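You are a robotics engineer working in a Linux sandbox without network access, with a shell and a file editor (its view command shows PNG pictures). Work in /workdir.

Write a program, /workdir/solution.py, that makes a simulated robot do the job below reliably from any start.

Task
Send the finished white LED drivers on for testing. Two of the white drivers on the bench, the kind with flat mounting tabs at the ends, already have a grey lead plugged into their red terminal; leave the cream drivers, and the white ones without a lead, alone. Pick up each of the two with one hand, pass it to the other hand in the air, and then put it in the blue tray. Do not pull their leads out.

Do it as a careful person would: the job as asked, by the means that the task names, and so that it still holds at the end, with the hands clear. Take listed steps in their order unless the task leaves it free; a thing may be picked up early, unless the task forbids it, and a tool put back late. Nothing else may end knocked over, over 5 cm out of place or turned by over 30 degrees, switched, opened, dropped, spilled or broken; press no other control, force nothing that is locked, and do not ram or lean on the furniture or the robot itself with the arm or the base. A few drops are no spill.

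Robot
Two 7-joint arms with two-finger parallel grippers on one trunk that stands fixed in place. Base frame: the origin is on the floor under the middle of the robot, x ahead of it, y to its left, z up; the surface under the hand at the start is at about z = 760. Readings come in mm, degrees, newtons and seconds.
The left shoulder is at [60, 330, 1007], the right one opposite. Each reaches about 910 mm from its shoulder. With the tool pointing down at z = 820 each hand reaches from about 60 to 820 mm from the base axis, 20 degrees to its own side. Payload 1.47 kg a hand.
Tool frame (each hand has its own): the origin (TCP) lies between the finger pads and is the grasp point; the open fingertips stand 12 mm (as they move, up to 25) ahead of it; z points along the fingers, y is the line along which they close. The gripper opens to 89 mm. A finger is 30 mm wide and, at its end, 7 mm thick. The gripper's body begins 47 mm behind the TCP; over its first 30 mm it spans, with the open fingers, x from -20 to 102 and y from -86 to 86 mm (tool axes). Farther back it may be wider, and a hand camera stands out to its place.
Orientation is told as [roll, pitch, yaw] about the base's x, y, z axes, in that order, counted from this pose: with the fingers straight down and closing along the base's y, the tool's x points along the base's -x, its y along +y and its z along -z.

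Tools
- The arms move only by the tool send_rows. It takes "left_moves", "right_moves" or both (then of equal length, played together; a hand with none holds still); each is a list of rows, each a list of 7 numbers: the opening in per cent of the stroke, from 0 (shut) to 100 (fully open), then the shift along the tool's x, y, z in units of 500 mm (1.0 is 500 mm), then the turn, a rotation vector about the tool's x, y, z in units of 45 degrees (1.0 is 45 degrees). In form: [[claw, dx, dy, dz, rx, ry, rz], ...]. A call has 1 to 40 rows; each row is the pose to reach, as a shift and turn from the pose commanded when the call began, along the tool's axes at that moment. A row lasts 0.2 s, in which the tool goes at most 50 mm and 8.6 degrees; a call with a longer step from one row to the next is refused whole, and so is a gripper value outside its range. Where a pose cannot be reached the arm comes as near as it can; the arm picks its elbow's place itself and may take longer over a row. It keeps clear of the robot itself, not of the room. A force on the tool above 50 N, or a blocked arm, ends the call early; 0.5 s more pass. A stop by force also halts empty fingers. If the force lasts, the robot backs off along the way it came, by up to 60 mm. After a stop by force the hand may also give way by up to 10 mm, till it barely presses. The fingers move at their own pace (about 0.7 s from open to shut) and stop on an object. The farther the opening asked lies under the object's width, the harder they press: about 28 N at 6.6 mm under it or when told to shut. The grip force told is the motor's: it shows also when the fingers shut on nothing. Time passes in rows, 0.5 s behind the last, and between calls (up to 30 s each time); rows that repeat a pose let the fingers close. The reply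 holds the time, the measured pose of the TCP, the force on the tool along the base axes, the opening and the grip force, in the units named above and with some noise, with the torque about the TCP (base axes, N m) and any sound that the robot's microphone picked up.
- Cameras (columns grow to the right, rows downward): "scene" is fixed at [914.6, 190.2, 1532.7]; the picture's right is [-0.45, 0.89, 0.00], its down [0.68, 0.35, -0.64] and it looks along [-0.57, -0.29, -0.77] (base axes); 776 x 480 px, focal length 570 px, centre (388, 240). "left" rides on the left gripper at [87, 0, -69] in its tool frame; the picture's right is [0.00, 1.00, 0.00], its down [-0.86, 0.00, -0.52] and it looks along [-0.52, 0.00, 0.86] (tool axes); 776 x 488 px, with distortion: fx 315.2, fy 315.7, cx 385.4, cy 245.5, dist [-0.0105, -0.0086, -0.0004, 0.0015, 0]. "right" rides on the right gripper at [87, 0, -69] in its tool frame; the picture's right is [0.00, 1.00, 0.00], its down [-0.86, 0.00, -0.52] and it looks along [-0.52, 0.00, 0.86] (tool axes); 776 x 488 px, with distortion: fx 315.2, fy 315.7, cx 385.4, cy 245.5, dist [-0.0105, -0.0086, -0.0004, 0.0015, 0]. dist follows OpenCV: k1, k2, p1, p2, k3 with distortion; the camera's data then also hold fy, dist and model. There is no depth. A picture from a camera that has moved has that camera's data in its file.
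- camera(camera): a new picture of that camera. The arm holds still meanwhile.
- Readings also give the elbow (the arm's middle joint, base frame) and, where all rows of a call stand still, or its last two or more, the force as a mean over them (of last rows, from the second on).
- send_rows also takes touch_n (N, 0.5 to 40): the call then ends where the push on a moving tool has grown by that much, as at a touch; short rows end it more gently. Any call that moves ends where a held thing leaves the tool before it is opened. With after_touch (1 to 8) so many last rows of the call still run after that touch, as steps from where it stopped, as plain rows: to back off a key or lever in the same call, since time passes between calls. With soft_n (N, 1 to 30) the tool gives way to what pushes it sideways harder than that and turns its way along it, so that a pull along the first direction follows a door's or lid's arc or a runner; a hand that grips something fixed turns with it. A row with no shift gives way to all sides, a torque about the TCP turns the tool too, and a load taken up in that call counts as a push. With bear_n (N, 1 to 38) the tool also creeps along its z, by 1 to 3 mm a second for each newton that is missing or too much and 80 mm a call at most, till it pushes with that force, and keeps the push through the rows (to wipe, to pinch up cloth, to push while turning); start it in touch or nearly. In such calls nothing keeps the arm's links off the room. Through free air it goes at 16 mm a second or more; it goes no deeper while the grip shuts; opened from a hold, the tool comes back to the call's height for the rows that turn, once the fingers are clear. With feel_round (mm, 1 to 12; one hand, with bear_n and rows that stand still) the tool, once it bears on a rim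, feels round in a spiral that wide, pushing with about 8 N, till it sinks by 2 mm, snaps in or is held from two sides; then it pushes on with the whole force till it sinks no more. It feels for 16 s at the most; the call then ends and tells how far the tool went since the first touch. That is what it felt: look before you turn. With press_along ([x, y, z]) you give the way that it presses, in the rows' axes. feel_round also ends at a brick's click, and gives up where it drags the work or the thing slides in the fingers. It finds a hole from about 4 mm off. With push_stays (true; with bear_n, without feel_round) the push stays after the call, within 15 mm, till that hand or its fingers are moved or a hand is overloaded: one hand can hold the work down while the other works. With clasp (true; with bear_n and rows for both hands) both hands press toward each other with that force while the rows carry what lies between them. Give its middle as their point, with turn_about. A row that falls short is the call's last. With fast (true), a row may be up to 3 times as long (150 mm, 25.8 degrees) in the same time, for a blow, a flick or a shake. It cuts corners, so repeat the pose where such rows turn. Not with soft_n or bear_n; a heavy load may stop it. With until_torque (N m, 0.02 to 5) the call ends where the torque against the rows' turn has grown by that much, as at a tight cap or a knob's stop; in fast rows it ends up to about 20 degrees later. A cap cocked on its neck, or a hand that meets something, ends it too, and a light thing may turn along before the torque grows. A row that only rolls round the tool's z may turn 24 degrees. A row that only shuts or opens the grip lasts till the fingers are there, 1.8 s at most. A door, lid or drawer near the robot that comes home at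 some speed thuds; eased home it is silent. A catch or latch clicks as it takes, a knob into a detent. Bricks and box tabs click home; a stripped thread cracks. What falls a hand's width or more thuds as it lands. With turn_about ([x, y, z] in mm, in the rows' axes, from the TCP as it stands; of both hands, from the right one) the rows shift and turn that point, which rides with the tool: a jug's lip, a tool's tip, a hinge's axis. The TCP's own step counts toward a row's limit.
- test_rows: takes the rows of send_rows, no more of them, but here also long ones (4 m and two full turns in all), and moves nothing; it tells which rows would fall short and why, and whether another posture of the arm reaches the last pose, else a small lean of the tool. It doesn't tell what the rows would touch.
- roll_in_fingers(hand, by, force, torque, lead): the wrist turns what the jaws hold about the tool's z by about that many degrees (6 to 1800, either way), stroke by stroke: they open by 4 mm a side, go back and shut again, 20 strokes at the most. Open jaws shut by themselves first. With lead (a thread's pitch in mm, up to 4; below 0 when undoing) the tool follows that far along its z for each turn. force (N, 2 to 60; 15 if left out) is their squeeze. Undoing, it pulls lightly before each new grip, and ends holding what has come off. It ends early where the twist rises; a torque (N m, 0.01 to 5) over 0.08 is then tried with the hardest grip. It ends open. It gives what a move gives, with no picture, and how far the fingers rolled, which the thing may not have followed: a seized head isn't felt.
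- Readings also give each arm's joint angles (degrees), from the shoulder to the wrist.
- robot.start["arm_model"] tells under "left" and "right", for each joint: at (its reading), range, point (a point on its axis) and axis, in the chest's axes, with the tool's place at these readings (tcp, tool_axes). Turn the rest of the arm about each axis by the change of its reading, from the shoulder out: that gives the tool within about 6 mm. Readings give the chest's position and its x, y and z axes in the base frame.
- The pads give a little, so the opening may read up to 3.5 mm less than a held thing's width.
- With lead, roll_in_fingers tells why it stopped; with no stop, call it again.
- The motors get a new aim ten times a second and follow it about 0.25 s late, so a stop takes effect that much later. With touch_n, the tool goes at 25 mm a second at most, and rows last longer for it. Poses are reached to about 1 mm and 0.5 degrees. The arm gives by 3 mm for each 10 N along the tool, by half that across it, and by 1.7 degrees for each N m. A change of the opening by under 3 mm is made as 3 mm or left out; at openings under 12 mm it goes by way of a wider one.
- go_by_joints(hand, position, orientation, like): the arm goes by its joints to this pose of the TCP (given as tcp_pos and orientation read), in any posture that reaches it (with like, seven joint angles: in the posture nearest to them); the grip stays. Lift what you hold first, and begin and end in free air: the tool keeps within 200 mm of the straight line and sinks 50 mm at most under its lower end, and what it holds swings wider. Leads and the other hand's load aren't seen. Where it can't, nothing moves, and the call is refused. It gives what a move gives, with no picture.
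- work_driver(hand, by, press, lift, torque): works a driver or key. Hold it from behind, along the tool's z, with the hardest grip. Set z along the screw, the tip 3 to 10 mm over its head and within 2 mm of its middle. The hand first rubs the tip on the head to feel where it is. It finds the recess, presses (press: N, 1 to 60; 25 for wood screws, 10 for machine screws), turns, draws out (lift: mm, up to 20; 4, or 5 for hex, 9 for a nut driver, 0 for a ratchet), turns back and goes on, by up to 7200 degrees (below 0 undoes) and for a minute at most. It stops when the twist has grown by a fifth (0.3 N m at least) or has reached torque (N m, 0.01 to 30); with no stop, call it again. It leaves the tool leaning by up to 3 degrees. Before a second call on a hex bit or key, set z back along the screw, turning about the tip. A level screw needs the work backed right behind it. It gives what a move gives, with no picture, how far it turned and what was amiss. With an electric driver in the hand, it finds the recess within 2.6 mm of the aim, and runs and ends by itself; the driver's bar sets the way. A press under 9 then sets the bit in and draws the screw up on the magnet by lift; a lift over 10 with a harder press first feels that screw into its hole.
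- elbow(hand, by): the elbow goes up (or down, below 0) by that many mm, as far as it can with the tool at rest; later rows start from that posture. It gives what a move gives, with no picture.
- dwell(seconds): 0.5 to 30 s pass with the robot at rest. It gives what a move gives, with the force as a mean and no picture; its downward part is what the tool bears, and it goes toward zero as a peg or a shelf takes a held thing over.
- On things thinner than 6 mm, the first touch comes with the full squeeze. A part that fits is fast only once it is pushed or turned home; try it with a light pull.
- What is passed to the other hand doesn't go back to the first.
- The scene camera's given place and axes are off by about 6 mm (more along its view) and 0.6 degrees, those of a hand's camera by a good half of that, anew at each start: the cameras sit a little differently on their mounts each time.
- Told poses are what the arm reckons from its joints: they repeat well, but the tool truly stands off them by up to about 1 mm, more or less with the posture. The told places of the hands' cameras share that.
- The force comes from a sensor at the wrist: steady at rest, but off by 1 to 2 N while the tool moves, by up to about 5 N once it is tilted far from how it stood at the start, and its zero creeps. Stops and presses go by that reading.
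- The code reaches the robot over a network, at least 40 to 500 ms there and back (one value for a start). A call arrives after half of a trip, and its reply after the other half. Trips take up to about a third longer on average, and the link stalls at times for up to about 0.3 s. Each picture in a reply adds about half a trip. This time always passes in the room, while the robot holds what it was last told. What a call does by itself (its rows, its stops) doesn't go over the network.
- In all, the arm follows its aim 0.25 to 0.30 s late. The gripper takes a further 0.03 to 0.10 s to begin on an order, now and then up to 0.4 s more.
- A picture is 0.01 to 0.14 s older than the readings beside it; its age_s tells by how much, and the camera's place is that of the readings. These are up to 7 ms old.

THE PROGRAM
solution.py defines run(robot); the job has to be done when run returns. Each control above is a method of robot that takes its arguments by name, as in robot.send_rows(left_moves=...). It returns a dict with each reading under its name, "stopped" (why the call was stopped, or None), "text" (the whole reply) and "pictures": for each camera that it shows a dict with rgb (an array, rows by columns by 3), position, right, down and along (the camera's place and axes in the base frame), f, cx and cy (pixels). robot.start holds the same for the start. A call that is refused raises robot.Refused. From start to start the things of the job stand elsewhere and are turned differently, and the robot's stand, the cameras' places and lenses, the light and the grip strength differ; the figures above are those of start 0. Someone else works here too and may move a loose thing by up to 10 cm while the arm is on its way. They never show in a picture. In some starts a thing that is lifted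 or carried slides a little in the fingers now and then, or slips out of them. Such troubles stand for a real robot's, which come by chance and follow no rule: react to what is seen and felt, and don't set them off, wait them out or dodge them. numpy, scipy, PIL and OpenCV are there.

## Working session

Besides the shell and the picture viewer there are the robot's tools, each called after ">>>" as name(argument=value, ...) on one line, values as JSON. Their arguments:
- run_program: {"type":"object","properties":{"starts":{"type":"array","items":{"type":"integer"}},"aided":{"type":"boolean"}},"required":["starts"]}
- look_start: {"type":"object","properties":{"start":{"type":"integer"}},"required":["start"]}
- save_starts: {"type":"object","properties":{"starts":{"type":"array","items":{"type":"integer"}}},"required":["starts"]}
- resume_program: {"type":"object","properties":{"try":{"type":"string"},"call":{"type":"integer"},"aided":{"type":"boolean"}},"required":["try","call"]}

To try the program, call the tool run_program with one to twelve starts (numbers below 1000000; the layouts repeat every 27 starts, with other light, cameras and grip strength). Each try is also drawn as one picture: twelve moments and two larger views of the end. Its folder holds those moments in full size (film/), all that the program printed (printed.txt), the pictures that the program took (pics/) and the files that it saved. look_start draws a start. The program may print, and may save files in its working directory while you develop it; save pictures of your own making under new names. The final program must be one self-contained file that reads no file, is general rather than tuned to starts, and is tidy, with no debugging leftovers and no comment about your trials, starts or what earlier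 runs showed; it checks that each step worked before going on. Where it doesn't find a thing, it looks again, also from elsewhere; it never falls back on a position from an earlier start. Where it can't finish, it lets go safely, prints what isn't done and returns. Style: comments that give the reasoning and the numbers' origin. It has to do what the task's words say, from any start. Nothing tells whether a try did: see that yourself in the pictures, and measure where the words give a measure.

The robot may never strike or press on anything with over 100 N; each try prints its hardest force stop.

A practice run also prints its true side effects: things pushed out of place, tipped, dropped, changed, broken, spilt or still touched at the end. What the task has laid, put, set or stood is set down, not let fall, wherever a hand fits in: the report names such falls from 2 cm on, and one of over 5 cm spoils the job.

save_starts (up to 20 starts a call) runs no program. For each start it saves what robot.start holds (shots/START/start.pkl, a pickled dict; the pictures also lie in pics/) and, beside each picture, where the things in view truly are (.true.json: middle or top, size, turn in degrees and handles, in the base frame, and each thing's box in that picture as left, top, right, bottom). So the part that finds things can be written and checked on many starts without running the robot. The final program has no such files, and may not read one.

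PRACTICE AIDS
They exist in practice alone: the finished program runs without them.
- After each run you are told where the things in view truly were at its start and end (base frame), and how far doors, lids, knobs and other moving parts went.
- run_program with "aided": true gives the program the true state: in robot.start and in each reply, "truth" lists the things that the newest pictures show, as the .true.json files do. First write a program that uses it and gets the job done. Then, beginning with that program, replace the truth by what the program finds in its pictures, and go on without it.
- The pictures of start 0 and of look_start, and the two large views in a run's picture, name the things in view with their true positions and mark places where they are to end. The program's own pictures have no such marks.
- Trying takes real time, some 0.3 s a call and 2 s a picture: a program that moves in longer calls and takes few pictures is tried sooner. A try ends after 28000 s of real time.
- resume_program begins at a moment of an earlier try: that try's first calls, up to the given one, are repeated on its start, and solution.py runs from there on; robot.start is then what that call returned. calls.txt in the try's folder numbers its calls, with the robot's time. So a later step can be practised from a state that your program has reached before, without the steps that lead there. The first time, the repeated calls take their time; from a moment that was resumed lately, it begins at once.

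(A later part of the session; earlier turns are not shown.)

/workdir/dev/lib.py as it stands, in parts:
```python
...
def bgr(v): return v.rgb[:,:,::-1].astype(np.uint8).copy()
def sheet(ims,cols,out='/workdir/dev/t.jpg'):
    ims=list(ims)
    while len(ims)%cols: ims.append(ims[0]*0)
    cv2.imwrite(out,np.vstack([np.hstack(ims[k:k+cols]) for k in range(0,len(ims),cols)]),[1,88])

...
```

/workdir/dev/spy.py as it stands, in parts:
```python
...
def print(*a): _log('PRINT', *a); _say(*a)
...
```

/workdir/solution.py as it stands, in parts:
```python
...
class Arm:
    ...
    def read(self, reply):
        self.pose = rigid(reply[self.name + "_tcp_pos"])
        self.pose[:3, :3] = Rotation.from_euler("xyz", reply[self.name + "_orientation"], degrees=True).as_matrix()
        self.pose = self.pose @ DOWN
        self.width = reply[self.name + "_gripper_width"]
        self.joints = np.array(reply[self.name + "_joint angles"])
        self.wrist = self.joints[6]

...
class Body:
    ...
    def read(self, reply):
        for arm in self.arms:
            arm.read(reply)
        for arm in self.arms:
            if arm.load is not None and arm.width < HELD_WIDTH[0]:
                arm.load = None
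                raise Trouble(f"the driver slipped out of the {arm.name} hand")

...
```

>>> run_program(starts=[130,131,132,133,134,135,136,137,138,139])

```text
start 130: the program ran to its end; ended at 164 s after 88 calls; force stops 0; side effects: none; picture: runs/046_start130/film.png
truly, at the start (base frame, mm): wired flanged led driver middle [505.0, 127.0, 770.0], turned -137.0 degrees; tray wired top [602.0, -156.0, 763.0], turned 90.0 degrees; wired flanged led driver middle [582.0, 222.0, 770.0], turned 147.0 degrees; TO TEST tray middle [602.0, -156.0, 780.0], turned 90.0 degrees; lead plug middle [451.0, 51.0, 764.0], turned to -0.7 degrees (shut 0.0, open 75.0); terminal release button middle [493.0, 153.0, 775.0], slid to -0.0 (shut 0.0, open 2.0); lead plug middle [596.0, -10.0, 765.0], turned to -0.8 degrees (shut 0.0, open 75.0); output lead middle [502.0, 166.0, 772.0], turned -137.0 degrees; lead plug middle [532.0, 55.0, 768.0], turned to -0.5 degrees (shut 0.0, open 75.0); lead plug middle [503.0, 64.0, 766.0], turned to -0.2 degrees (shut 0.0, open 75.0); lead cable middle [522.0, 195.0, 772.0], turned to 1.6 degrees (shut 0.0, open 75.0); flanged led driver middle [605.0, 302.0, 833.0], turned 27.0 degrees; flanged led driver middle [634.0, 335.0, 874.0], turned 30.0 degrees; lead cable middle [498.0, 74.0, 762.0], turned to -0.6 degrees (shut 0.0, open 75.0); lead plug middle [512.0, 86.0, 769.0], turned to -1.4 degrees (shut 0.0, open 75.0); lead plug middle [636.0, -5.0, 764.0], turned to -0.1 degrees (shut 0.0, open 75.0)
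truly, at the end (base frame, mm): wired flanged led driver middle [593.0, -112.0, 774.0], turned 90.0 degrees; tray wired top [602.0, -156.0, 763.0], turned 90.0 degrees; wired flanged led driver middle [615.0, -201.0, 774.0], turned -90.0 degrees; terminal screwdriver middle [469.0, 489.0, 768.0], turned 60.0 degrees; flanged led driver middle [634.0, 335.0, 874.0], turned 30.0 degrees; flanged led driver middle [605.0, 302.0, 833.0], turned 27.0 degrees; flanged led driver middle [633.0, 337.0, 853.0], turned 30.0 degrees; led driver middle [566.0, 433.0, 770.0], turned -157.0 degrees; flanged led driver middle [603.0, 305.0, 812.0], turned 28.0 degrees; flanged led driver middle [633.0, 336.0, 833.0], turned 30.0 degrees; flanged led driver middle [670.0, 350.0, 874.0], turned 30.0 degrees; flanged led driver middle [632.0, 338.0, 812.0], turned 31.0 degrees; flanged led driver middle [604.0, 303.0, 791.0], turned 28.0 degrees; flanged led driver middle [668.0, 353.0, 853.0], turned 29.0 degrees; flanged led driver middle [666.0, 356.0, 833.0], turned 29.0 degrees; flanged led driver middle [633.0, 336.0, 791.0], turned 30.0 degrees
truly, parts that move: lead plug turns from 0 (shut) to 75 (open) degrees: -0.7 at the start, -0.7 to -0.6 on the way, -0.6 at the end; terminal release button slides from 0 (shut) to 2 (open) mm: -0 at the start, -0 to -0 on the way, -0 at the end; lead plug turns from 0 (shut) to 75 (open) degrees: -0.8 at the start, -0.8 to -0.8 on the way, -0.8 at the end; lead plug turns from 0 (shut) to 75 (open) degrees: -0.5 at the start, -0.5 to -0.5 on the way, -0.5 at the end; lead plug turns from 0 (shut) to 75 (open) degrees: -0.2 at the start, -0.2 to -0.2 on the way, -0.2 at the end; lead cable turns from 0 (shut) to 75 (open) degrees: 1.6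 at the start, 1.5 to 1.6 on the way, 1.5 at the end; lead cable turns from 0 (shut) to 75 (open) degrees: -0.6 at the start, -0.6 to -0.6 on the way, -0.6 at the end; lead plug turns from 0 (shut) to 75 (open) degrees: -1.4 at the start, -1.4 to -1.4 on the way, -1.4 at the end
Both drivers lie in the tray.

start 131: the program ran to its end; ended at 166 s after 89 calls; force stops 0; side effects: none; picture: runs/046_start131/film.png
truly, at the start (base frame, mm): wired flanged led driver middle [505.0, 77.0, 770.0], turned -137.0 degrees; tray wired top [473.0, -314.0, 763.0], turned -94.0 degrees; wired flanged led driver middle [582.0, 172.0, 770.0], turned 147.0 degrees; TO TEST tray middle [473.0, -314.0, 780.0], turned -94.0 degrees; terminal release button middle [493.0, 103.0, 775.0], slid to -0.0 (shut 0.0, open 2.0); output lead middle [502.0, 116.0, 772.0], turned -137.0 degrees; lead cable middle [522.0, 145.0, 772.0], turned to 1.6 degrees (shut 0.0, open 75.0); lead plug middle [451.0, 1.0, 764.0], turned to -0.7 degrees (shut 0.0, open 75.0); lead plug middle [512.0, 36.0, 769.0], turned to -1.4 degrees (shut 0.0, open 75.0); lead cable middle [498.0, 24.0, 762.0], turned to -0.6 degrees (shut 0.0, open 75.0); lead plug middle [503.0, 14.0, 766.0], turned to -0.2 degrees (shut 0.0, open 75.0); lead plug middle [542.0, 94.0, 764.0], turned to -0.9 degrees (shut 0.0, open 75.0); flanged led driver middle [605.0, 252.0, 833.0], turned 27.0 degrees; output lead middle [536.0, 38.0, 762.0], turned -68.0 degrees; lead plug middle [551.0, 188.0, 766.0], turned to 0.4 degrees (shut 0.0, open 75.0); lead plug middle [532.0, 5.0, 768.0], turned to -0.5 degrees (shut 0.0, open 75.0)
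truly, at the end (base frame, mm): wired flanged led driver middle [470.0, -270.0, 774.0], turned 87.0 degrees; tray wired top [473.0, -314.0, 763.0], turned -94.0 degrees; wired flanged led driver middle [482.0, -360.0, 774.0], turned -95.0 degrees; lead plug middle [415.0, -378.0, 771.0], turned to -1.7 degrees (shut 0.0, open 75.0); terminal screwdriver middle [469.0, 439.0, 768.0], turned 60.0 degrees; lead cable middle [429.0, -327.0, 771.0], turned to -3.4 degrees (shut 0.0, open 75.0); output lead middle [439.0, -294.0, 773.0], turned 87.0 degrees; TO TEST tray middle [473.0, -314.0, 780.0], turned -94.0 degrees; terminal release button middle [509.0, -354.0, 770.0], slid to -0.0 (shut 0.0, open 2.0); output lead middle [514.0, -338.0, 775.0], turned -95.0 degrees; lead cable middle [517.0, -305.0, 774.0], turned to -3.4 degrees (shut 0.0, open 75.0); flanged led driver middle [634.0, 285.0, 874.0], turned 30.0 degrees; flanged led driver middle [633.0, 287.0, 853.0], turned 30.0 degrees; lead plug middle [523.0, -252.0, 773.0], turned to -1.3 degrees (shut 0.0, open 75.0); flanged led driver middle [605.0, 252.0, 833.0], turned 27.0 degrees; flanged led driver middle [633.0, 286.0, 833.0], turned 30.0 degrees
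truly, parts that move: terminal release button slides from 0 (shut) to 2 (open) mm: -0 at the start, -0 to -0 on the way, -0 at the end; lead cable turns from 0 (shut) to 75 (open) degrees: 1.6 at the start, 1.5 to 1.6 on the way, 1.5 at the end; lead plug turns from 0 (shut) to 75 (open) degrees: -0.7 at the start, -0.7 to -0.6 on the way, -0.6 at the end; lead plug turns from 0 (shut) to 75 (open) degrees: -1.4 at the start, -1.4 to -1.4 on the way, -1.4 at the end; lead cable turns from 0 (shut) to 75 (open) degrees: -0.6 at the start, -0.6 to -0.6 on the way, -0.6 at the end; lead plug turns from 0 (shut) to 75 (open) degrees: -0.2 at the start, -0.2 to -0.2 on the way, -0.2 at the end; lead plug turns from 0 (shut) to 75 (open) degrees: -0.9 at the start, -0.9 to 0.1 on the way, 0.1 at the end; lead plug turns from 0 (shut) to 75 (open) degrees: 0.4 at the start, 0.4 to 0.4 on the way, 0.4 at the end
Both drivers lie in the tray.

start 132: the program ran to its end; ended at 225 s after 105 calls; force stops 0; side effects: none; picture: runs/046_start132/film.png
truly, at the start (base frame, mm): wired flanged led driver middle [505.0, 177.0, 770.0], turned -137.0 degrees; tray wired top [498.0, -64.0, 763.0], turned -103.0 degrees; wired flanged led driver middle [582.0, 272.0, 770.0], turned 147.0 degrees; terminal release button middle [493.0, 203.0, 775.0], slid to -0.0 (shut 0.0, open 2.0); output lead middle [502.0, 216.0, 772.0], turned -137.0 degrees; lead cable middle [522.0, 245.0, 772.0], turned to 1.6 degrees (shut 0.0, open 75.0); flanged led driver middle [605.0, 352.0, 833.0], turned 27.0 degrees; lead plug middle [542.0, 194.0, 764.0], turned to -0.9 degrees (shut 0.0, open 75.0); lead plug middle [512.0, 136.0, 769.0], turned to -1.4 degrees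 (shut 0.0, open 75.0); lead plug middle [551.0, 288.0, 766.0], turned to 0.4 degrees (shut 0.0, open 75.0); flanged led driver middle [634.0, 385.0, 874.0], turned 30.0 degrees; TO TEST tray middle [498.0, -64.0, 780.0], turned -103.0 degrees; lead cable middle [498.0, 124.0, 762.0], turned to -0.6 degrees (shut 0.0, open 75.0); lead plug middle [503.0, 114.0, 766.0], turned to -0.2 degrees (shut 0.0, open 75.0); lead cable middle [561.0, 155.0, 767.0], turned to -1.2 degrees (shut 0.0, open 75.0); output lead middle [536.0, 138.0, 762.0], turned -68.0 degrees
truly, at the end (base frame, mm): wired flanged led driver middle [501.0, -19.0, 774.0], turned 76.0 degrees; tray wired top [498.0, -64.0, 763.0], turned -103.0 degrees; wired flanged led driver middle [501.0, -110.0, 774.0], turned -103.0 degrees; terminal screwdriver middle [469.0, 539.0, 768.0], turned 60.0 degrees; flanged led driver middle [634.0, 385.0, 874.0], turned 30.0 degrees; flanged led driver middle [605.0, 352.0, 833.0], turned 27.0 degrees; flanged led driver middle [633.0, 387.0, 853.0], turned 30.0 degrees; flanged led driver middle [603.0, 355.0, 812.0], turned 28.0 degrees; flanged led driver middle [633.0, 386.0, 833.0], turned 30.0 degrees; flanged led driver middle [604.0, 353.0, 791.0], turned 28.0 degrees; led driver middle [566.0, 483.0, 770.0], turned -157.0 degrees; flanged led driver middle [670.0, 400.0, 874.0], turned 30.0 degrees; flanged led driver middle [632.0, 388.0, 812.0], turned 31.0 degrees; flanged led driver middle [668.0, 403.0, 853.0], turned 29.0 degrees; flanged led driver middle [605.0, 352.0, 770.0], turned 28.0 degrees; flanged led driver middle [633.0, 386.0, 791.0], turned 30.0 degrees
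truly, parts that move: terminal release button slides from 0 (shut) to 2 (open) mm: -0 at the start, -0 to -0 on the way, -0 at the end; lead cable turns from 0 (shut) to 75 (open) degrees: 1.6 at the start, 1.6 to 1.6 on the way, 1.6 at the end; lead plug turns from 0 (shut) to 75 (open) degrees: -0.9 at the start, -0.9 to 0.1 on the way, 0 at the end; lead plug turns from 0 (shut) to 75 (open) degrees: -1.4 at the start, -1.4 to -1.4 on the way, -1.4 at the end; lead plug turns from 0 (shut) to 75 (open) degrees: 0.4 at the start, 0.4 to 0.4 on the way, 0.4 at the end; lead cable turns from 0 (shut) to 75 (open) degrees: -0.6 at the start, -0.6 to -0.6 on the way, -0.6 at the end; lead plug turns from 0 (shut) to 75 (open) degrees: -0.2 at the start, -0.2 to -0.2 on the way, -0.2 at the end; lead cable turns from 0 (shut) to 75 (open) degrees: -1.2 at the start, -1.2 to -1.2 on the way, -1.2 at the end
Setback: the driver slipped out of the left hand.
Both drivers lie in the tray.

start 133: the program ran to its end; ended at 242 s after 106 calls; force stops 0; side effects: none; picture: runs/046_start133/film.png
truly, at the start (base frame, mm): wired flanged led driver middle [505.0, 177.0, 770.0], turned -137.0 degrees; tray wired top [564.0, -83.0, 763.0], turned -161.0 degrees; wired flanged led driver middle [582.0, 272.0, 770.0], turned 147.0 degrees; flanged led driver middle [634.0, 385.0, 874.0], turned 30.0 degrees; flanged led driver middle [605.0, 352.0, 833.0], turned 27.0 degrees; flanged led driver middle [633.0, 387.0, 853.0], turned 30.0 degrees; flanged led driver middle [670.0, 400.0, 874.0], turned 30.0 degrees; flanged led driver middle [633.0, 386.0, 833.0], turned 30.0 degrees; flanged led driver middle [603.0, 355.0, 812.0], turned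 28.0 degrees; flanged led driver middle [668.0, 403.0, 853.0], turned 29.0 degrees; flanged led driver middle [632.0, 388.0, 812.0], turned 31.0 degrees; flanged led driver middle [604.0, 353.0, 791.0], turned 28.0 degrees; flanged led driver middle [666.0, 406.0, 833.0], turned 29.0 degrees; flanged led driver middle [714.0, 406.0, 874.0], turned 28.0 degrees; flanged led driver middle [633.0, 386.0, 791.0], turned 30.0 degrees; flanged led driver middle [667.0, 405.0, 812.0], turned 30.0 degrees
truly, at the end (base frame, mm): wired flanged led driver middle [605.0, -65.0, 774.0], turned 20.0 degrees; tray wired top [564.0, -83.0, 763.0], turned -161.0 degrees; wired flanged led driver middle [526.0, -111.0, 774.0], turned -160.0 degrees; terminal screwdriver middle [469.0, 539.0, 768.0], turned 60.0 degrees; flanged led driver middle [634.0, 385.0, 874.0], turned 30.0 degrees; flanged led driver middle [605.0, 352.0, 833.0], turned 27.0 degrees; flanged led driver middle [633.0, 387.0, 853.0], turned 30.0 degrees; flanged led driver middle [603.0, 355.0, 812.0], turned 28.0 degrees; flanged led driver middle [633.0, 386.0, 833.0], turned 30.0 degrees; flanged led driver middle [604.0, 353.0, 791.0], turned 28.0 degrees; led driver middle [566.0, 483.0, 770.0], turned -157.0 degrees; flanged led driver middle [670.0, 400.0, 874.0], turned 30.0 degrees; flanged led driver middle [632.0, 388.0, 812.0], turned 31.0 degrees; flanged led driver middle [668.0, 403.0, 853.0], turned 29.0 degrees; flanged led driver middle [605.0, 352.0, 770.0], turned 28.0 degrees; flanged led driver middle [633.0, 386.0, 791.0], turned 30.0 degrees
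truly, parts that move: terminal release button slides from 0 (shut) to 2 (open) mm: -0 at the start, -0 to -0 on the way, -0 at the end; lead cable turns from 0 (shut) to 75 (open) degrees: 1.6 at the start, 1.5 to 1.6 on the way, 1.5 at the end; lead plug turns from 0 (shut) to 75 (open) degrees: -0.9 at the start, -0.9 to 0 on the way, 0 at the end; lead plug turns from 0 (shut) to 75 (open) degrees: -1.4 at the start, -1.4 to -1.4 on the way, -1.4 at the end; lead cable turns from 0 (shut) to 75 (open) degrees: -1.2 at the start, -1.2 to -1.2 on the way, -1.2 at the end; lead cable turns from 0 (shut) to 75 (open) degrees: -0.2 at the start, -0.3 to -0.2 on the way, -0.3 at the end; lead plug turns from 0 (shut) to 75 (open) degrees: -0.9 at the start, -0.9 to -0.9 on the way, -0.9 at the end; lead cable turns from 0 (shut) to 75 (open) degrees: -1 at the start, -1 to -1 on the way, -1 at the end
Setback: the driver slipped out of the left hand.
Both drivers lie in the tray.

start 134: the program ran to its end; ended at 157 s after 87 calls; force stops 0; side effects: none; picture: runs/046_start134/film.png
truly, at the start (base frame, mm): wired flanged led driver middle [555.0, 77.0, 770.0], turned -137.0 degrees; tray wired top [562.0, -188.0, 763.0], turned -153.0 degrees; wired flanged led driver middle [632.0, 172.0, 770.0], turned 147.0 degrees; TO TEST tray middle [562.0, -188.0, 780.0], turned -153.0 degrees; terminal release button middle [781.0, -275.0, 779.0], slid to -0.0 (shut 0.0, open 2.0); led driver middle [780.0, -250.0, 770.0], turned 20.0 degrees; lead plug middle [646.0, -60.0, 765.0], turned to -0.8 degrees (shut 0.0, open 75.0); terminal screwdriver middle [760.0, -382.0, 768.0], turned -78.0 degrees; terminal release button middle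 [543.0, 103.0, 775.0], slid to -0.0 (shut 0.0, open 2.0); output lead middle [552.0, 116.0, 772.0], turned -137.0 degrees; lead plug middle [686.0, -55.0, 764.0], turned to -0.1 degrees (shut 0.0, open 75.0); lead cable middle [572.0, 145.0, 772.0], turned to 1.6 degrees (shut 0.0, open 75.0); lead cable middle [692.0, -34.0, 768.0], turned to -0.8 degrees (shut 0.0, open 75.0); flanged led driver middle [655.0, 252.0, 833.0], turned 27.0 degrees; flanged led driver middle [684.0, 285.0, 874.0], turned 30.0 degrees; lead plug middle [601.0, 188.0, 766.0], turned to 0.4 degrees (shut 0.0, open 75.0)
truly, at the end (base frame, mm): wired flanged led driver middle [597.0, -160.0, 774.0], turned 26.0 degrees; tray wired top [562.0, -188.0, 763.0], turned -153.0 degrees; wired flanged led driver middle [527.0, -220.0, 774.0], turned -154.0 degrees; terminal screwdriver middle [519.0, 439.0, 768.0], turned 60.0 degrees; terminal release button middle [614.0, 408.0, 779.0], slid to -0.0 (shut 0.0, open 2.0); terminal release button middle [547.0, -240.0, 770.0], slid to -0.0 (shut 0.0, open 2.0); led driver middle [616.0, 383.0, 770.0], turned -157.0 degrees; output lead middle [562.0, -237.0, 775.0], turned -154.0 degrees; flanged led driver middle [684.0, 285.0, 874.0], turned 30.0 degrees; lead plug middle [477.0, -165.0, 771.0], turned to -1.6 degrees (shut 0.0, open 75.0); flanged led driver middle [683.0, 287.0, 853.0], turned 30.0 degrees; flanged led driver middle [655.0, 252.0, 833.0], turned 27.0 degrees; lead cable middle [592.0, -222.0, 774.0], turned to -3.6 degrees (shut 0.0, open 75.0); flanged led driver middle [653.0, 255.0, 812.0], turned 28.0 degrees; flanged led driver middle [683.0, 286.0, 833.0], turned 30.0 degrees; TO TEST tray middle [562.0, -188.0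, 780.0], turned -153.0 degrees
truly, parts that move: terminal release button slides from 0 (shut) to 2 (open) mm: -0 at the start, -0 to -0 on the way, -0 at the end; lead plug turns from 0 (shut) to 75 (open) degrees: -0.8 at the start, -0.8 to -0.8 on the way, -0.8 at the end; lead plug turns from 0 (shut) to 75 (open) degrees: -0.1 at the start, -0.1 to -0.1 on the way, -0.1 at the end; lead cable turns from 0 (shut) to 75 (open) degrees: 1.6 at the start, 1.6 to 1.6 on the way, 1.6 at the end; lead cable turns from 0 (shut) to 75 (open) degrees: -0.8 at the start, -0.8 to -0.8 on the way, -0.8 at the end; lead plug turns from 0 (shut) to 75 (open) degrees: 0.4 at the start, 0.4 to 0.4 on the way, 0.4 at the end; lead cable turns from 0 (shut) to 75 (open) degrees: 1.6 at the start, -3.6 to 3.3 on the way, -3.6 at the end; lead plug turns from 0 (shut) to 75 (open) degrees: 0.4 at the start, -1.6 to 1.1 on the way, -1.6 at the end
Both drivers lie in the tray.

start 135: the program ran to its end; ended at 195 s after 87 calls; force stops 0; side effects: none; picture: runs/046_start135/film.png
truly, at the start (base frame, mm): wired flanged led driver middle [505.0, 77.0, 770.0], turned -137.0 degrees; tray wired top [508.0, -264.0, 763.0], turned -5.0 degrees; wired flanged led driver middle [582.0, 172.0, 770.0], turned 147.0 degrees; terminal release button middle [493.0, 103.0, 775.0], slid to -0.0 (shut 0.0, open 2.0); output lead middle [502.0, 116.0, 772.0], turned -137.0 degrees; lead plug middle [512.0, 36.0, 769.0], turned to -1.4 degrees (shut 0.0, open 75.0); lead cable middle [522.0, 145.0, 772.0], turned to 1.6 degrees (shut 0.0, open 75.0); lead cable middle [498.0, 24.0, 762.0], turned to -0.6 degrees (shut 0.0, open 75.0); lead plug middle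 [503.0, 14.0, 766.0], turned to -0.2 degrees (shut 0.0, open 75.0); TO TEST tray middle [508.0, -264.0, 780.0], turned -5.0 degrees; lead plug middle [451.0, 1.0, 764.0], turned to -0.7 degrees (shut 0.0, open 75.0); lead plug middle [542.0, 94.0, 764.0], turned to -0.9 degrees (shut 0.0, open 75.0); output lead middle [536.0, 38.0, 762.0], turned -68.0 degrees; lead cable middle [549.0, 40.0, 765.0], turned to -0.2 degrees (shut 0.0, open 75.0); lead plug middle [532.0, 5.0, 768.0], turned to -0.5 degrees (shut 0.0, open 75.0); lead cable middle [561.0, 55.0, 767.0], turned to -1.2 degrees (shut 0.0, open 75.0)
truly, at the end (base frame, mm): wired flanged led driver middle [462.0, -267.0, 774.0], turned 176.0 degrees; tray wired top [508.0, -264.0, 763.0], turned -5.0 degrees; wired flanged led driver middle [555.0, -256.0, 774.0], turned -4.0 degrees; terminal screwdriver middle [469.0, 439.0, 768.0], turned 60.0 degrees; output lead middle [485.0, -298.0, 773.0], turned 176.0 degrees; lead cable middle [518.0, -308.0, 771.0], turned to -3.1 degrees (shut 0.0, open 75.0); led driver middle [566.0, 383.0, 770.0], turned -157.0 degrees; TO TEST tray middle [508.0, -264.0, 780.0], turned -5.0 degrees; flanged led driver middle [634.0, 285.0, 874.0], turned 30.0 degrees; lead plug middle [569.0, -324.0, 772.0], turned to -1.5 degrees (shut 0.0, open 75.0); lead plug middle [447.0, -216.0, 773.0], turned to -1.7 degrees (shut 0.0, open 75.0); flanged led driver middle [633.0, 287.0, 853.0], turned 30.0 degrees; flanged led driver middle [605.0, 252.0, 833.0], turned 27.0 degrees; lead cable middle [499.0, -222.0, 774.0], turned to -3.3 degrees (shut 0.0, open 75.0); flanged led driver middle [633.0, 286.0, 833.0], turned 30.0 degrees; flanged led driver middle [603.0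, 255.0, 812.0], turned 28.0 degrees
truly, parts that move: terminal release button slides from 0 (shut) to 2 (open) mm: -0 at the start, -0 to -0 on the way, -0 at the end; lead plug turns from 0 (shut) to 75 (open) degrees: -1.4 at the start, -1.4 to -1.4 on the way, -1.4 at the end; lead cable turns from 0 (shut) to 75 (open) degrees: 1.6 at the start, 1.6 to 1.6 on the way, 1.6 at the end; lead cable turns from 0 (shut) to 75 (open) degrees: -0.6 at the start, -0.6 to -0.6 on the way, -0.6 at the end; lead plug turns from 0 (shut) to 75 (open) degrees: -0.2 at the start, -0.2 to -0.2 on the way, -0.2 at the end; lead plug turns from 0 (shut) to 75 (open) degrees: -0.7 at the start, -0.7 to -0.6 on the way, -0.6 at the end; lead plug turns from 0 (shut) to 75 (open) degrees: -0.9 at the start, -0.9 to 0.1 on the way, 0.1 at the end; lead cable turns from 0 (shut) to 75 (open) degrees: -0.2 at the start, -0.2 to -0.2 on the way, -0.2 at the end
Both drivers lie in the tray.

start 136: the program ran to its end; ended at 175 s after 89 calls; force stops 0; side effects: none; picture: runs/046_start136/film.png
truly, at the start (base frame, mm): wired flanged led driver middle [555.0, 127.0, 770.0], turned -137.0 degrees; tray wired top [566.0, -143.0, 763.0], turned -94.0 degrees; wired flanged led driver middle [632.0, 222.0, 770.0], turned 147.0 degrees; TO TEST tray middle [566.0, -143.0, 780.0], turned -94.0 degrees; terminal release button middle [543.0, 153.0, 775.0], slid to -0.0 (shut 0.0, open 2.0); output lead middle [552.0, 166.0, 772.0], turned -137.0 degrees; lead cable middle [572.0, 195.0, 772.0], turned to 1.6 degrees (shut 0.0, open 75.0); flanged led driver middle [655.0, 302.0, 833.0], turned 27.0 degrees; flanged led driver middle [684.0, 335.0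, 874.0], turned 30.0 degrees; lead plug middle [601.0, 238.0, 766.0], turned to 0.4 degrees (shut 0.0, open 75.0); lead plug middle [501.0, 51.0, 764.0], turned to -0.7 degrees (shut 0.0, open 75.0); lead plug middle [562.0, 86.0, 769.0], turned to -1.4 degrees (shut 0.0, open 75.0); lead plug middle [592.0, 144.0, 764.0], turned to -0.9 degrees (shut 0.0, open 75.0); flanged led driver middle [653.0, 305.0, 812.0], turned 28.0 degrees; lead cable middle [548.0, 74.0, 762.0], turned to -0.6 degrees (shut 0.0, open 75.0); flanged led driver middle [683.0, 337.0, 853.0], turned 30.0 degrees
truly, at the end (base frame, mm): wired flanged led driver middle [565.0, -97.0, 774.0], turned 86.0 degrees; tray wired top [566.0, -143.0, 763.0], turned -94.0 degrees; wired flanged led driver middle [575.0, -189.0, 774.0], turned -95.0 degrees; terminal screwdriver middle [519.0, 489.0, 768.0], turned 60.0 degrees; terminal release button middle [614.0, 458.0, 779.0], slid to -0.0 (shut 0.0, open 2.0); flanged led driver middle [684.0, 335.0, 874.0], turned 30.0 degrees; led driver middle [616.0, 433.0, 770.0], turned -157.0 degrees; flanged led driver middle [655.0, 302.0, 833.0], turned 27.0 degrees; lead plug middle [508.0, -204.0, 771.0], turned to -1.6 degrees (shut 0.0, open 75.0); flanged led driver middle [683.0, 337.0, 853.0], turned 30.0 degrees; flanged led driver middle [653.0, 305.0, 812.0], turned 28.0 degrees; flanged led driver middle [683.0, 336.0, 833.0], turned 30.0 degrees; flanged led driver middle [654.0, 303.0, 791.0], turned 28.0 degrees; flanged led driver middle [682.0, 338.0, 812.0], turned 31.0 degrees; flanged led driver middle [720.0, 350.0, 874.0], turned 30.0 degrees; flanged led driver middle [718.0, 353.0, 853.0], turned 29.0 degrees
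truly, parts that move: terminal release button slides from 0 (shut) to 2 (open) mm: -0 at the start, -0 to -0 on the way, -0 at the end; lead cable turns from 0 (shut) to 75 (open) degrees: 1.6 at the start, 1.5 to 1.6 on the way, 1.5 at the end; lead plug turns from 0 (shut) to 75 (open) degrees: 0.4 at the start, 0.4 to 0.4 on the way, 0.4 at the end; lead plug turns from 0 (shut) to 75 (open) degrees: -0.7 at the start, -0.7 to -0.6 on the way, -0.6 at the end; lead plug turns from 0 (shut) to 75 (open) degrees: -1.4 at the start, -1.4 to -1.4 on the way, -1.4 at the end; lead plug turns from 0 (shut) to 75 (open) degrees: -0.9 at the start, -0.9 to 0.1 on the way, 0.1 at the end; lead cable turns from 0 (shut) to 75 (open) degrees: -0.6 at the start, -0.6 to -0.6 on the way, -0.6 at the end; lead cable turns from 0 (shut) to 75 (open) degrees: -1.2 at the start, -1.2 to -1.2 on the way, -1.2 at the end
Both drivers lie in the tray.

start 137: the program ran to its end; ended at 170 s after 87 calls; force stops 0; side effects: none; picture: runs/046_start137/film.png
truly, at the start (base frame, mm): wired flanged led driver middle [505.0, 127.0, 770.0], turned -137.0 degrees; tray wired top [506.0, -69.0, 763.0], turned -40.0 degrees; wired flanged led driver middle [582.0, 222.0, 770.0], turned 147.0 degrees; TO TEST tray middle [506.0, -69.0, 780.0], turned -40.0 degrees; lead plug middle [451.0, 51.0, 764.0], turned to -0.7 degrees (shut 0.0, open 75.0); lead plug middle [596.0, -10.0, 765.0], turned to -0.8 degrees (shut 0.0, open 75.0); lead plug middle [532.0, 55.0, 768.0], turned to -0.5 degrees (shut 0.0, open 75.0); lead plug middle [503.0, 64.0, 766.0], turned to -0.2 degrees (shut 0.0, open 75.0); lead cable middle [498.0, 74.0, 762.0], turned to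 -0.6 degrees (shut 0.0, open 75.0); lead plug middle [512.0, 86.0, 769.0], turned to -1.4 degrees (shut 0.0, open 75.0); lead plug middle [549.0, 76.0, 764.0], turned to 0.0 degrees (shut 0.0, open 75.0); lead plug middle [636.0, -5.0, 764.0], turned to -0.1 degrees (shut 0.0, open 75.0); output lead middle [536.0, 88.0, 762.0], turned -68.0 degrees; lead cable middle [549.0, 90.0, 765.0], turned to -0.2 degrees (shut 0.0, open 75.0); lead cable middle [642.0, 16.0, 768.0], turned to -0.8 degrees (shut 0.0, open 75.0); lead cable middle [573.0, 88.0, 768.0], turned to -1.0 degrees (shut 0.0, open 75.0)
truly, at the end (base frame, mm): wired flanged led driver middle [468.0, -44.0, 774.0], turned 139.0 degrees; tray wired top [506.0, -69.0, 763.0], turned -40.0 degrees; wired flanged led driver middle [550.0, -87.0, 774.0], turned -40.0 degrees; terminal screwdriver middle [469.0, 489.0, 768.0], turned 60.0 degrees; flanged led driver middle [634.0, 335.0, 874.0], turned 30.0 degrees; flanged led driver middle [605.0, 302.0, 833.0], turned 27.0 degrees; flanged led driver middle [633.0, 337.0, 853.0], turned 30.0 degrees; led driver middle [566.0, 433.0, 770.0], turned -157.0 degrees; flanged led driver middle [603.0, 305.0, 812.0], turned 28.0 degrees; flanged led driver middle [633.0, 336.0, 833.0], turned 30.0 degrees; flanged led driver middle [670.0, 350.0, 874.0], turned 30.0 degrees; flanged led driver middle [632.0, 338.0, 812.0], turned 31.0 degrees; flanged led driver middle [604.0, 303.0, 791.0], turned 28.0 degrees; flanged led driver middle [668.0, 353.0, 853.0], turned 29.0 degrees; flanged led driver middle [666.0, 356.0, 833.0], turned 29.0 degrees; flanged led driver middle [633.0, 336.0, 791.0], turned 30.0 degrees
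truly, parts that move: lead plug turns from 0 (shut) to 75 (open) degrees: -0.7 at the start, -0.7 to -0.7 on the way, -0.7 at the end; lead plug turns from 0 (shut) to 75 (open) degrees: -0.8 at the start, -0.8 to -0.8 on the way, -0.8 at the end; lead plug turns from 0 (shut) to 75 (open) degrees: -0.5 at the start, -0.5 to -0.5 on the way, -0.5 at the end; lead plug turns from 0 (shut) to 75 (open) degrees: -0.2 at the start, -0.2 to -0.2 on the way, -0.2 at the end; lead cable turns from 0 (shut) to 75 (open) degrees: -0.6 at the start, -0.6 to -0.6 on the way, -0.6 at the end; lead plug turns from 0 (shut) to 75 (open) degrees: -1.4 at the start, -1.4 to -1.4 on the way, -1.4 at the end; lead plug turns from 0 (shut) to 75 (open) degrees: 0 at the start, 0 to 0 on the way, 0 at the end; lead plug turns from 0 (shut) to 75 (open) degrees: -0.1 at the start, -0.1 to -0.1 on the way, -0.1 at the end
Both drivers lie in the tray.

start 138: the program ran to its end; ended at 176 s after 87 calls; force stops 0; side effects: none; picture: runs/046_start138/film.png
truly, at the start (base frame, mm): wired flanged led driver middle [455.0, 127.0, 770.0], turned -137.0 degrees; tray wired top [497.0, -221.0, 763.0], turned -112.0 degrees; wired flanged led driver middle [532.0, 222.0, 770.0], turned 147.0 degrees; TO TEST tray middle [497.0, -221.0, 780.0], turned -112.0 degrees; terminal release button middle [443.0, 153.0, 775.0], slid to -0.0 (shut 0.0, open 2.0); lead plug middle [546.0, -10.0, 765.0], turned to -0.8 degrees (shut 0.0, open 75.0); output lead middle [452.0, 166.0, 772.0], turned -137.0 degrees; lead plug middle [401.0, 51.0, 764.0], turned to -0.7 degrees (shut 0.0, open 75.0); lead plug middle [462.0, 86.0, 769.0], turned to -1.4 degrees (shut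 0.0, open 75.0); lead plug middle [453.0, 64.0, 766.0], turned to -0.2 degrees (shut 0.0, open 75.0); lead cable middle [448.0, 74.0, 762.0], turned to -0.6 degrees (shut 0.0, open 75.0); lead cable middle [472.0, 195.0, 772.0], turned to 1.6 degrees (shut 0.0, open 75.0); lead plug middle [482.0, 55.0, 768.0], turned to -0.5 degrees (shut 0.0, open 75.0); lead plug middle [586.0, -5.0, 764.0], turned to -0.1 degrees (shut 0.0, open 75.0); output lead middle [486.0, 88.0, 762.0], turned -68.0 degrees; lead plug middle [492.0, 144.0, 764.0], turned to -0.9 degrees (shut 0.0, open 75.0)
truly, at the end (base frame, mm): wired flanged led driver middle [510.0, -178.0, 774.0], turned 68.0 degrees; tray wired top [497.0, -221.0, 763.0], turned -112.0 degrees; wired flanged led driver middle [493.0, -267.0, 774.0], turned -112.0 degrees; flanged led driver middle [584.0, 335.0, 874.0], turned 30.0 degrees; terminal screwdriver middle [419.0, 489.0, 768.0], turned 60.0 degrees; flanged led driver middle [583.0, 337.0, 853.0], turned 30.0 degrees; flanged led driver middle [555.0, 302.0, 833.0], turned 27.0 degrees; flanged led driver middle [583.0, 336.0, 833.0], turned 30.0 degrees; flanged led driver middle [620.0, 350.0, 874.0], turned 30.0 degrees; flanged led driver middle [553.0, 305.0, 812.0], turned 28.0 degrees; flanged led driver middle [618.0, 353.0, 853.0], turned 29.0 degrees; flanged led driver middle [582.0, 338.0, 812.0], turned 31.0 degrees; lead plug middle [423.0, -262.0, 771.0], turned to -1.7 degrees (shut 0.0, open 75.0); flanged led driver middle [554.0, 303.0, 791.0], turned 28.0 degrees; flanged led driver middle [616.0, 356.0, 833.0], turned 29.0 degrees; flanged led driver middle [583.0, 336.0, 791.0], turned 30.0 degrees
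truly, parts that move: terminal release button slides from 0 (shut) to 2 (open) mm: -0 at the start, -0 to -0 on the way, -0 at the end; lead plug turns from 0 (shut) to 75 (open) degrees: -0.8 at the start, -0.8 to -0.8 on the way, -0.8 at the end; lead plug turns from 0 (shut) to 75 (open) degrees: -0.7 at the start, -0.7 to -0.6 on the way, -0.6 at the end; lead plug turns from 0 (shut) to 75 (open) degrees: -1.4 at the start, -1.4 to -1.4 on the way, -1.4 at the end; lead plug turns from 0 (shut) to 75 (open) degrees: -0.2 at the start, -0.2 to -0.2 on the way, -0.2 at the end; lead cable turns from 0 (shut) to 75 (open) degrees: -0.6 at the start, -0.6 to -0.6 on the way, -0.6 at the end; lead cable turns from 0 (shut) to 75 (open) degrees: 1.6 at the start, 1.5 to 1.6 on the way, 1.5 at the end; lead plug turns from 0 (shut) to 75 (open) degrees: -0.5 at the start, -0.5 to -0.5 on the way, -0.5 at the end
Both drivers lie in the tray.

start 139: the program ran to its end; ended at 175 s after 90 calls; force stops 0; side effects: none; picture: runs/046_start139/film.png
truly, at the start (base frame, mm): wired flanged led driver middle [505.0, 127.0, 770.0], turned -137.0 degrees; tray wired top [514.0, -341.0, 763.0], turned -99.0 degrees; wired flanged led driver middle [582.0, 222.0, 770.0], turned 147.0 degrees; TO TEST tray middle [514.0, -341.0, 780.0], turned -99.0 degrees; lead plug middle [451.0, 51.0, 764.0], turned to -0.7 degrees (shut 0.0, open 75.0); terminal release button middle [493.0, 153.0, 775.0], slid to -0.0 (shut 0.0, open 2.0); output lead middle [502.0, 166.0, 772.0], turned -137.0 degrees; lead plug middle [512.0, 86.0, 769.0], turned to -1.4 degrees (shut 0.0, open 75.0); lead plug middle [503.0, 64.0, 766.0], turned to -0.2 degrees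 (shut 0.0, open 75.0); lead cable middle [498.0, 74.0, 762.0], turned to -0.6 degrees (shut 0.0, open 75.0); lead plug middle [532.0, 55.0, 768.0], turned to -0.5 degrees (shut 0.0, open 75.0); lead cable middle [522.0, 195.0, 772.0], turned to 1.6 degrees (shut 0.0, open 75.0); output lead middle [536.0, 88.0, 762.0], turned -68.0 degrees; lead cable middle [549.0, 90.0, 765.0], turned to -0.2 degrees (shut 0.0, open 75.0); lead plug middle [542.0, 144.0, 764.0], turned to -0.9 degrees (shut 0.0, open 75.0); lead plug middle [549.0, 76.0, 764.0], turned to 0.0 degrees (shut 0.0, open 75.0)
truly, at the end (base frame, mm): wired flanged led driver middle [514.0, -295.0, 774.0], turned 81.0 degrees; tray wired top [514.0, -341.0, 763.0], turned -99.0 degrees; wired flanged led driver middle [521.0, -388.0, 774.0], turned -99.0 degrees; lead plug middle [449.0, -397.0, 772.0], turned to -1.4 degrees (shut 0.0, open 75.0); lead cable middle [468.0, -348.0, 771.0], turned to -3.5 degrees (shut 0.0, open 75.0); terminal screwdriver middle [469.0, 489.0, 768.0], turned 60.0 degrees; output lead middle [480.0, -315.0, 773.0], turned 81.0 degrees; TO TEST tray middle [514.0, -341.0, 780.0], turned -99.0 degrees; flanged led driver middle [634.0, 335.0, 874.0], turned 30.0 degrees; terminal release button middle [549.0, -384.0, 770.0], slid to -0.0 (shut 0.0, open 2.0); output lead middle [555.0, -369.0, 775.0], turned -99.0 degrees; flanged led driver middle [633.0, 337.0, 853.0], turned 30.0 degrees; flanged led driver middle [605.0, 302.0, 833.0], turned 27.0 degrees; lead cable middle [561.0, -336.0, 774.0], turned to -3.3 degrees (shut 0.0, open 75.0); led driver middle [566.0, 433.0, 770.0], turned -157.0 degrees; flanged led driver middle [603.0, 305.0, 812.0], turned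 28.0 degrees
truly, parts that move: lead plug turns from 0 (shut) to 75 (open) degrees: -0.7 at the start, -0.7 to -0.6 on the way, -0.6 at the end; terminal release button slides from 0 (shut) to 2 (open) mm: -0 at the start, -0 to -0 on the way, -0 at the end; lead plug turns from 0 (shut) to 75 (open) degrees: -1.4 at the start, -1.4 to -1.4 on the way, -1.4 at the end; lead plug turns from 0 (shut) to 75 (open) degrees: -0.2 at the start, -0.2 to -0.2 on the way, -0.2 at the end; lead cable turns from 0 (shut) to 75 (open) degrees: -0.6 at the start, -0.6 to -0.6 on the way, -0.6 at the end; lead plug turns from 0 (shut) to 75 (open) degrees: -0.5 at the start, -0.5 to -0.5 on the way, -0.5 at the end; lead cable turns from 0 (shut) to 75 (open) degrees: 1.6 at the start, 1.5 to 1.6 on the way, 1.5 at the end; lead cable turns from 0 (shut) to 75 (open) degrees: -0.2 at the start, -0.3 to -0.2 on the way, -0.3 at the end
Both drivers lie in the tray.
```

View /workdir/runs/046_start133/film.png

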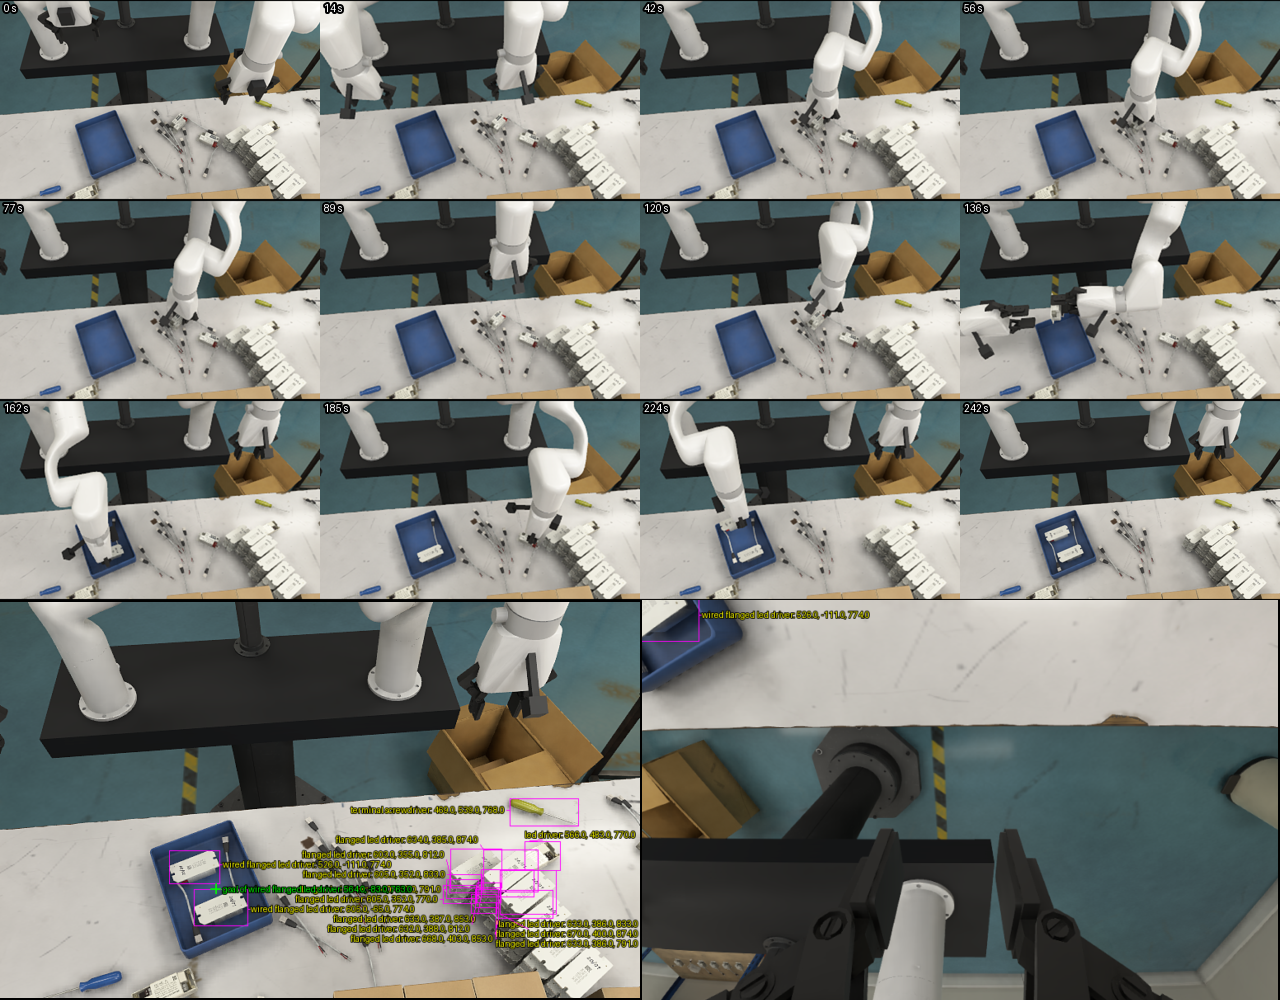

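View /workdir/runs/046_start132/film.png

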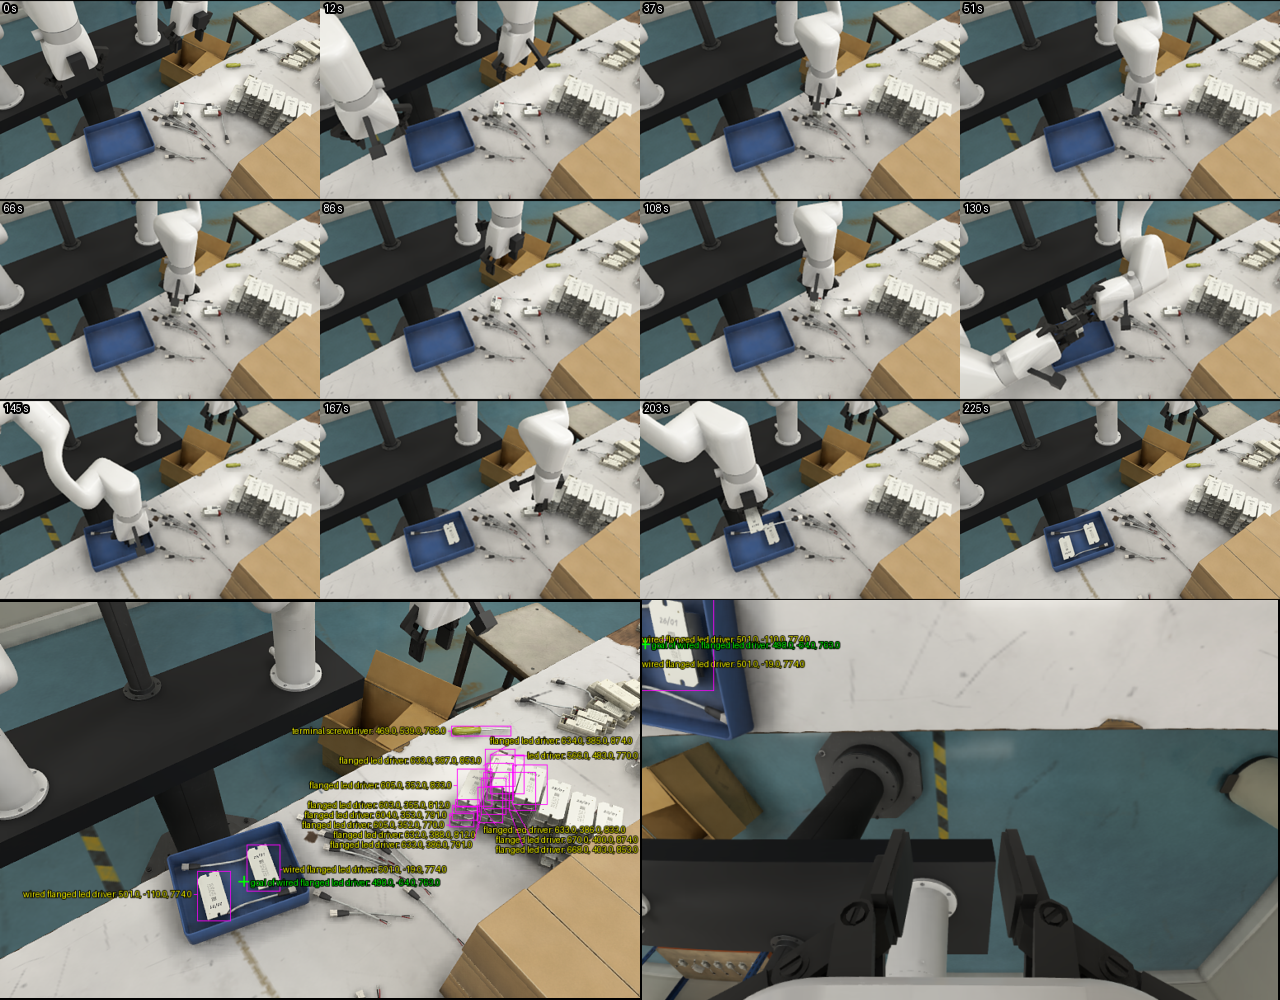

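```bash
cd /workdir && python3 - <<'E'
import numpy as np, cv2, glob, ast, re
# true end poses as reported: tray (x, y, turn), then the two drivers (x, y, turn)
R={130:[(602,-156,90),(593,-112,90),(615,-201,-90)],131:[(473,-314,-94),(470,-270,87),(482,-360,-95)],
132:[(498,-64,-103),(501,-19,76),(501,-110,-103)],133:[(564,-83,-161),(605,-65,20),(526,-111,-160)],
134:[(562,-188,-153),(597,-160,26),(527,-220,-154)],135:[(508,-264,-5),(462,-267,176),(555,-256,-4)],
136:[(566,-143,-94),(565,-97,86),(575,-189,-95)],137:[(506,-69,-40),(468,-44,139),(550,-87,-40)],
138:[(497,-221,-112),(510,-178,68),(493,-267,-112)],139:[(514,-341,-99),(514,-295,81),(521,-388,-99)]}
rot=lambda a:np.array([[np.cos(np.radians(a)),-np.sin(np.radians(a))],[np.sin(np.radians(a)),np.cos(np.radians(a))]])
for s,(t,*ds) in R.items():
    m=[]
    for d in ds:
        c=np.array([(x,y) for x in(-18.5,18.5) for y in(-40,40)])@rot(d[2]).T+d[:2]
        m.append(round((np.array([100,75])-abs((c-t[:2])@rot(t[2]))).min()))
    print(s,'clear of the tray outline by',m,'mm')
ims=[]
for s in R:
    f=cv2.imread(f'runs/046_start{s}/film.png')[600:,:640]; cv2.putText(f,str(s),(10,40),0,1.3,(0,0,255),3); ims.append(cv2.resize(f,(400,250)))
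ims+= [np.zeros_like(ims[0])]*2
cv2.imwrite('dev/t.jpg',np.vstack([np.hstack(ims[i:i+4]) for i in (0,4,8)]))
src=open('solution.py').read(); tree=ast.parse(src)
names=[n.name for n in ast.walk(tree) if isinstance(n,(ast.FunctionDef,ast.ClassDef))]+[t.id for n in tree.body if isinstance(n,ast.Assign) for t in ast.walk(n.targets[0]) if isinstance(t,ast.Name)]
print('unused:',[n for n in names if len(re.findall(r'\b'+n+r'\b',src))<2])
E
md5sum solution.py dev/final_v4.py; grep -n "^import\|^from\|print(" solution.py
```

```text
130 clear of the tray outline by [26, 22] mm
131 clear of the tray outline by [29, 22] mm
132 clear of the tray outline by [27, 22] mm
133 clear of the tray outline by [31, 21] mm
134 clear of the tray outline by [26, 22] mm
135 clear of the tray outline by [28, 23] mm
136 clear of the tray outline by [31, 22] mm
137 clear of the tray outline by [29, 21] mm
138 clear of the tray outline by [31, 21] mm
139 clear of the tray outline by [28, 21] mm
unused: ['run']
f3cae6188ca433e6e62a40d112ef483e  solution.py
f3cae6188ca433e6e62a40d112ef483e  dev/final_v4.py
9:import contextlib
10:import itertools
12:import cv2
13:import numpy as np
14:from scipy.optimize import least_squares, minimize
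15:from scipy.spatial.transform import Rotation
1295:                print(f"Setback: {trouble}.")
1311:        print(f"Setback: {trouble}.")
1316:    print(f"Not done: {left} of the two drivers not set down in the tray." if left else "Both drivers lie in the tray.")
```

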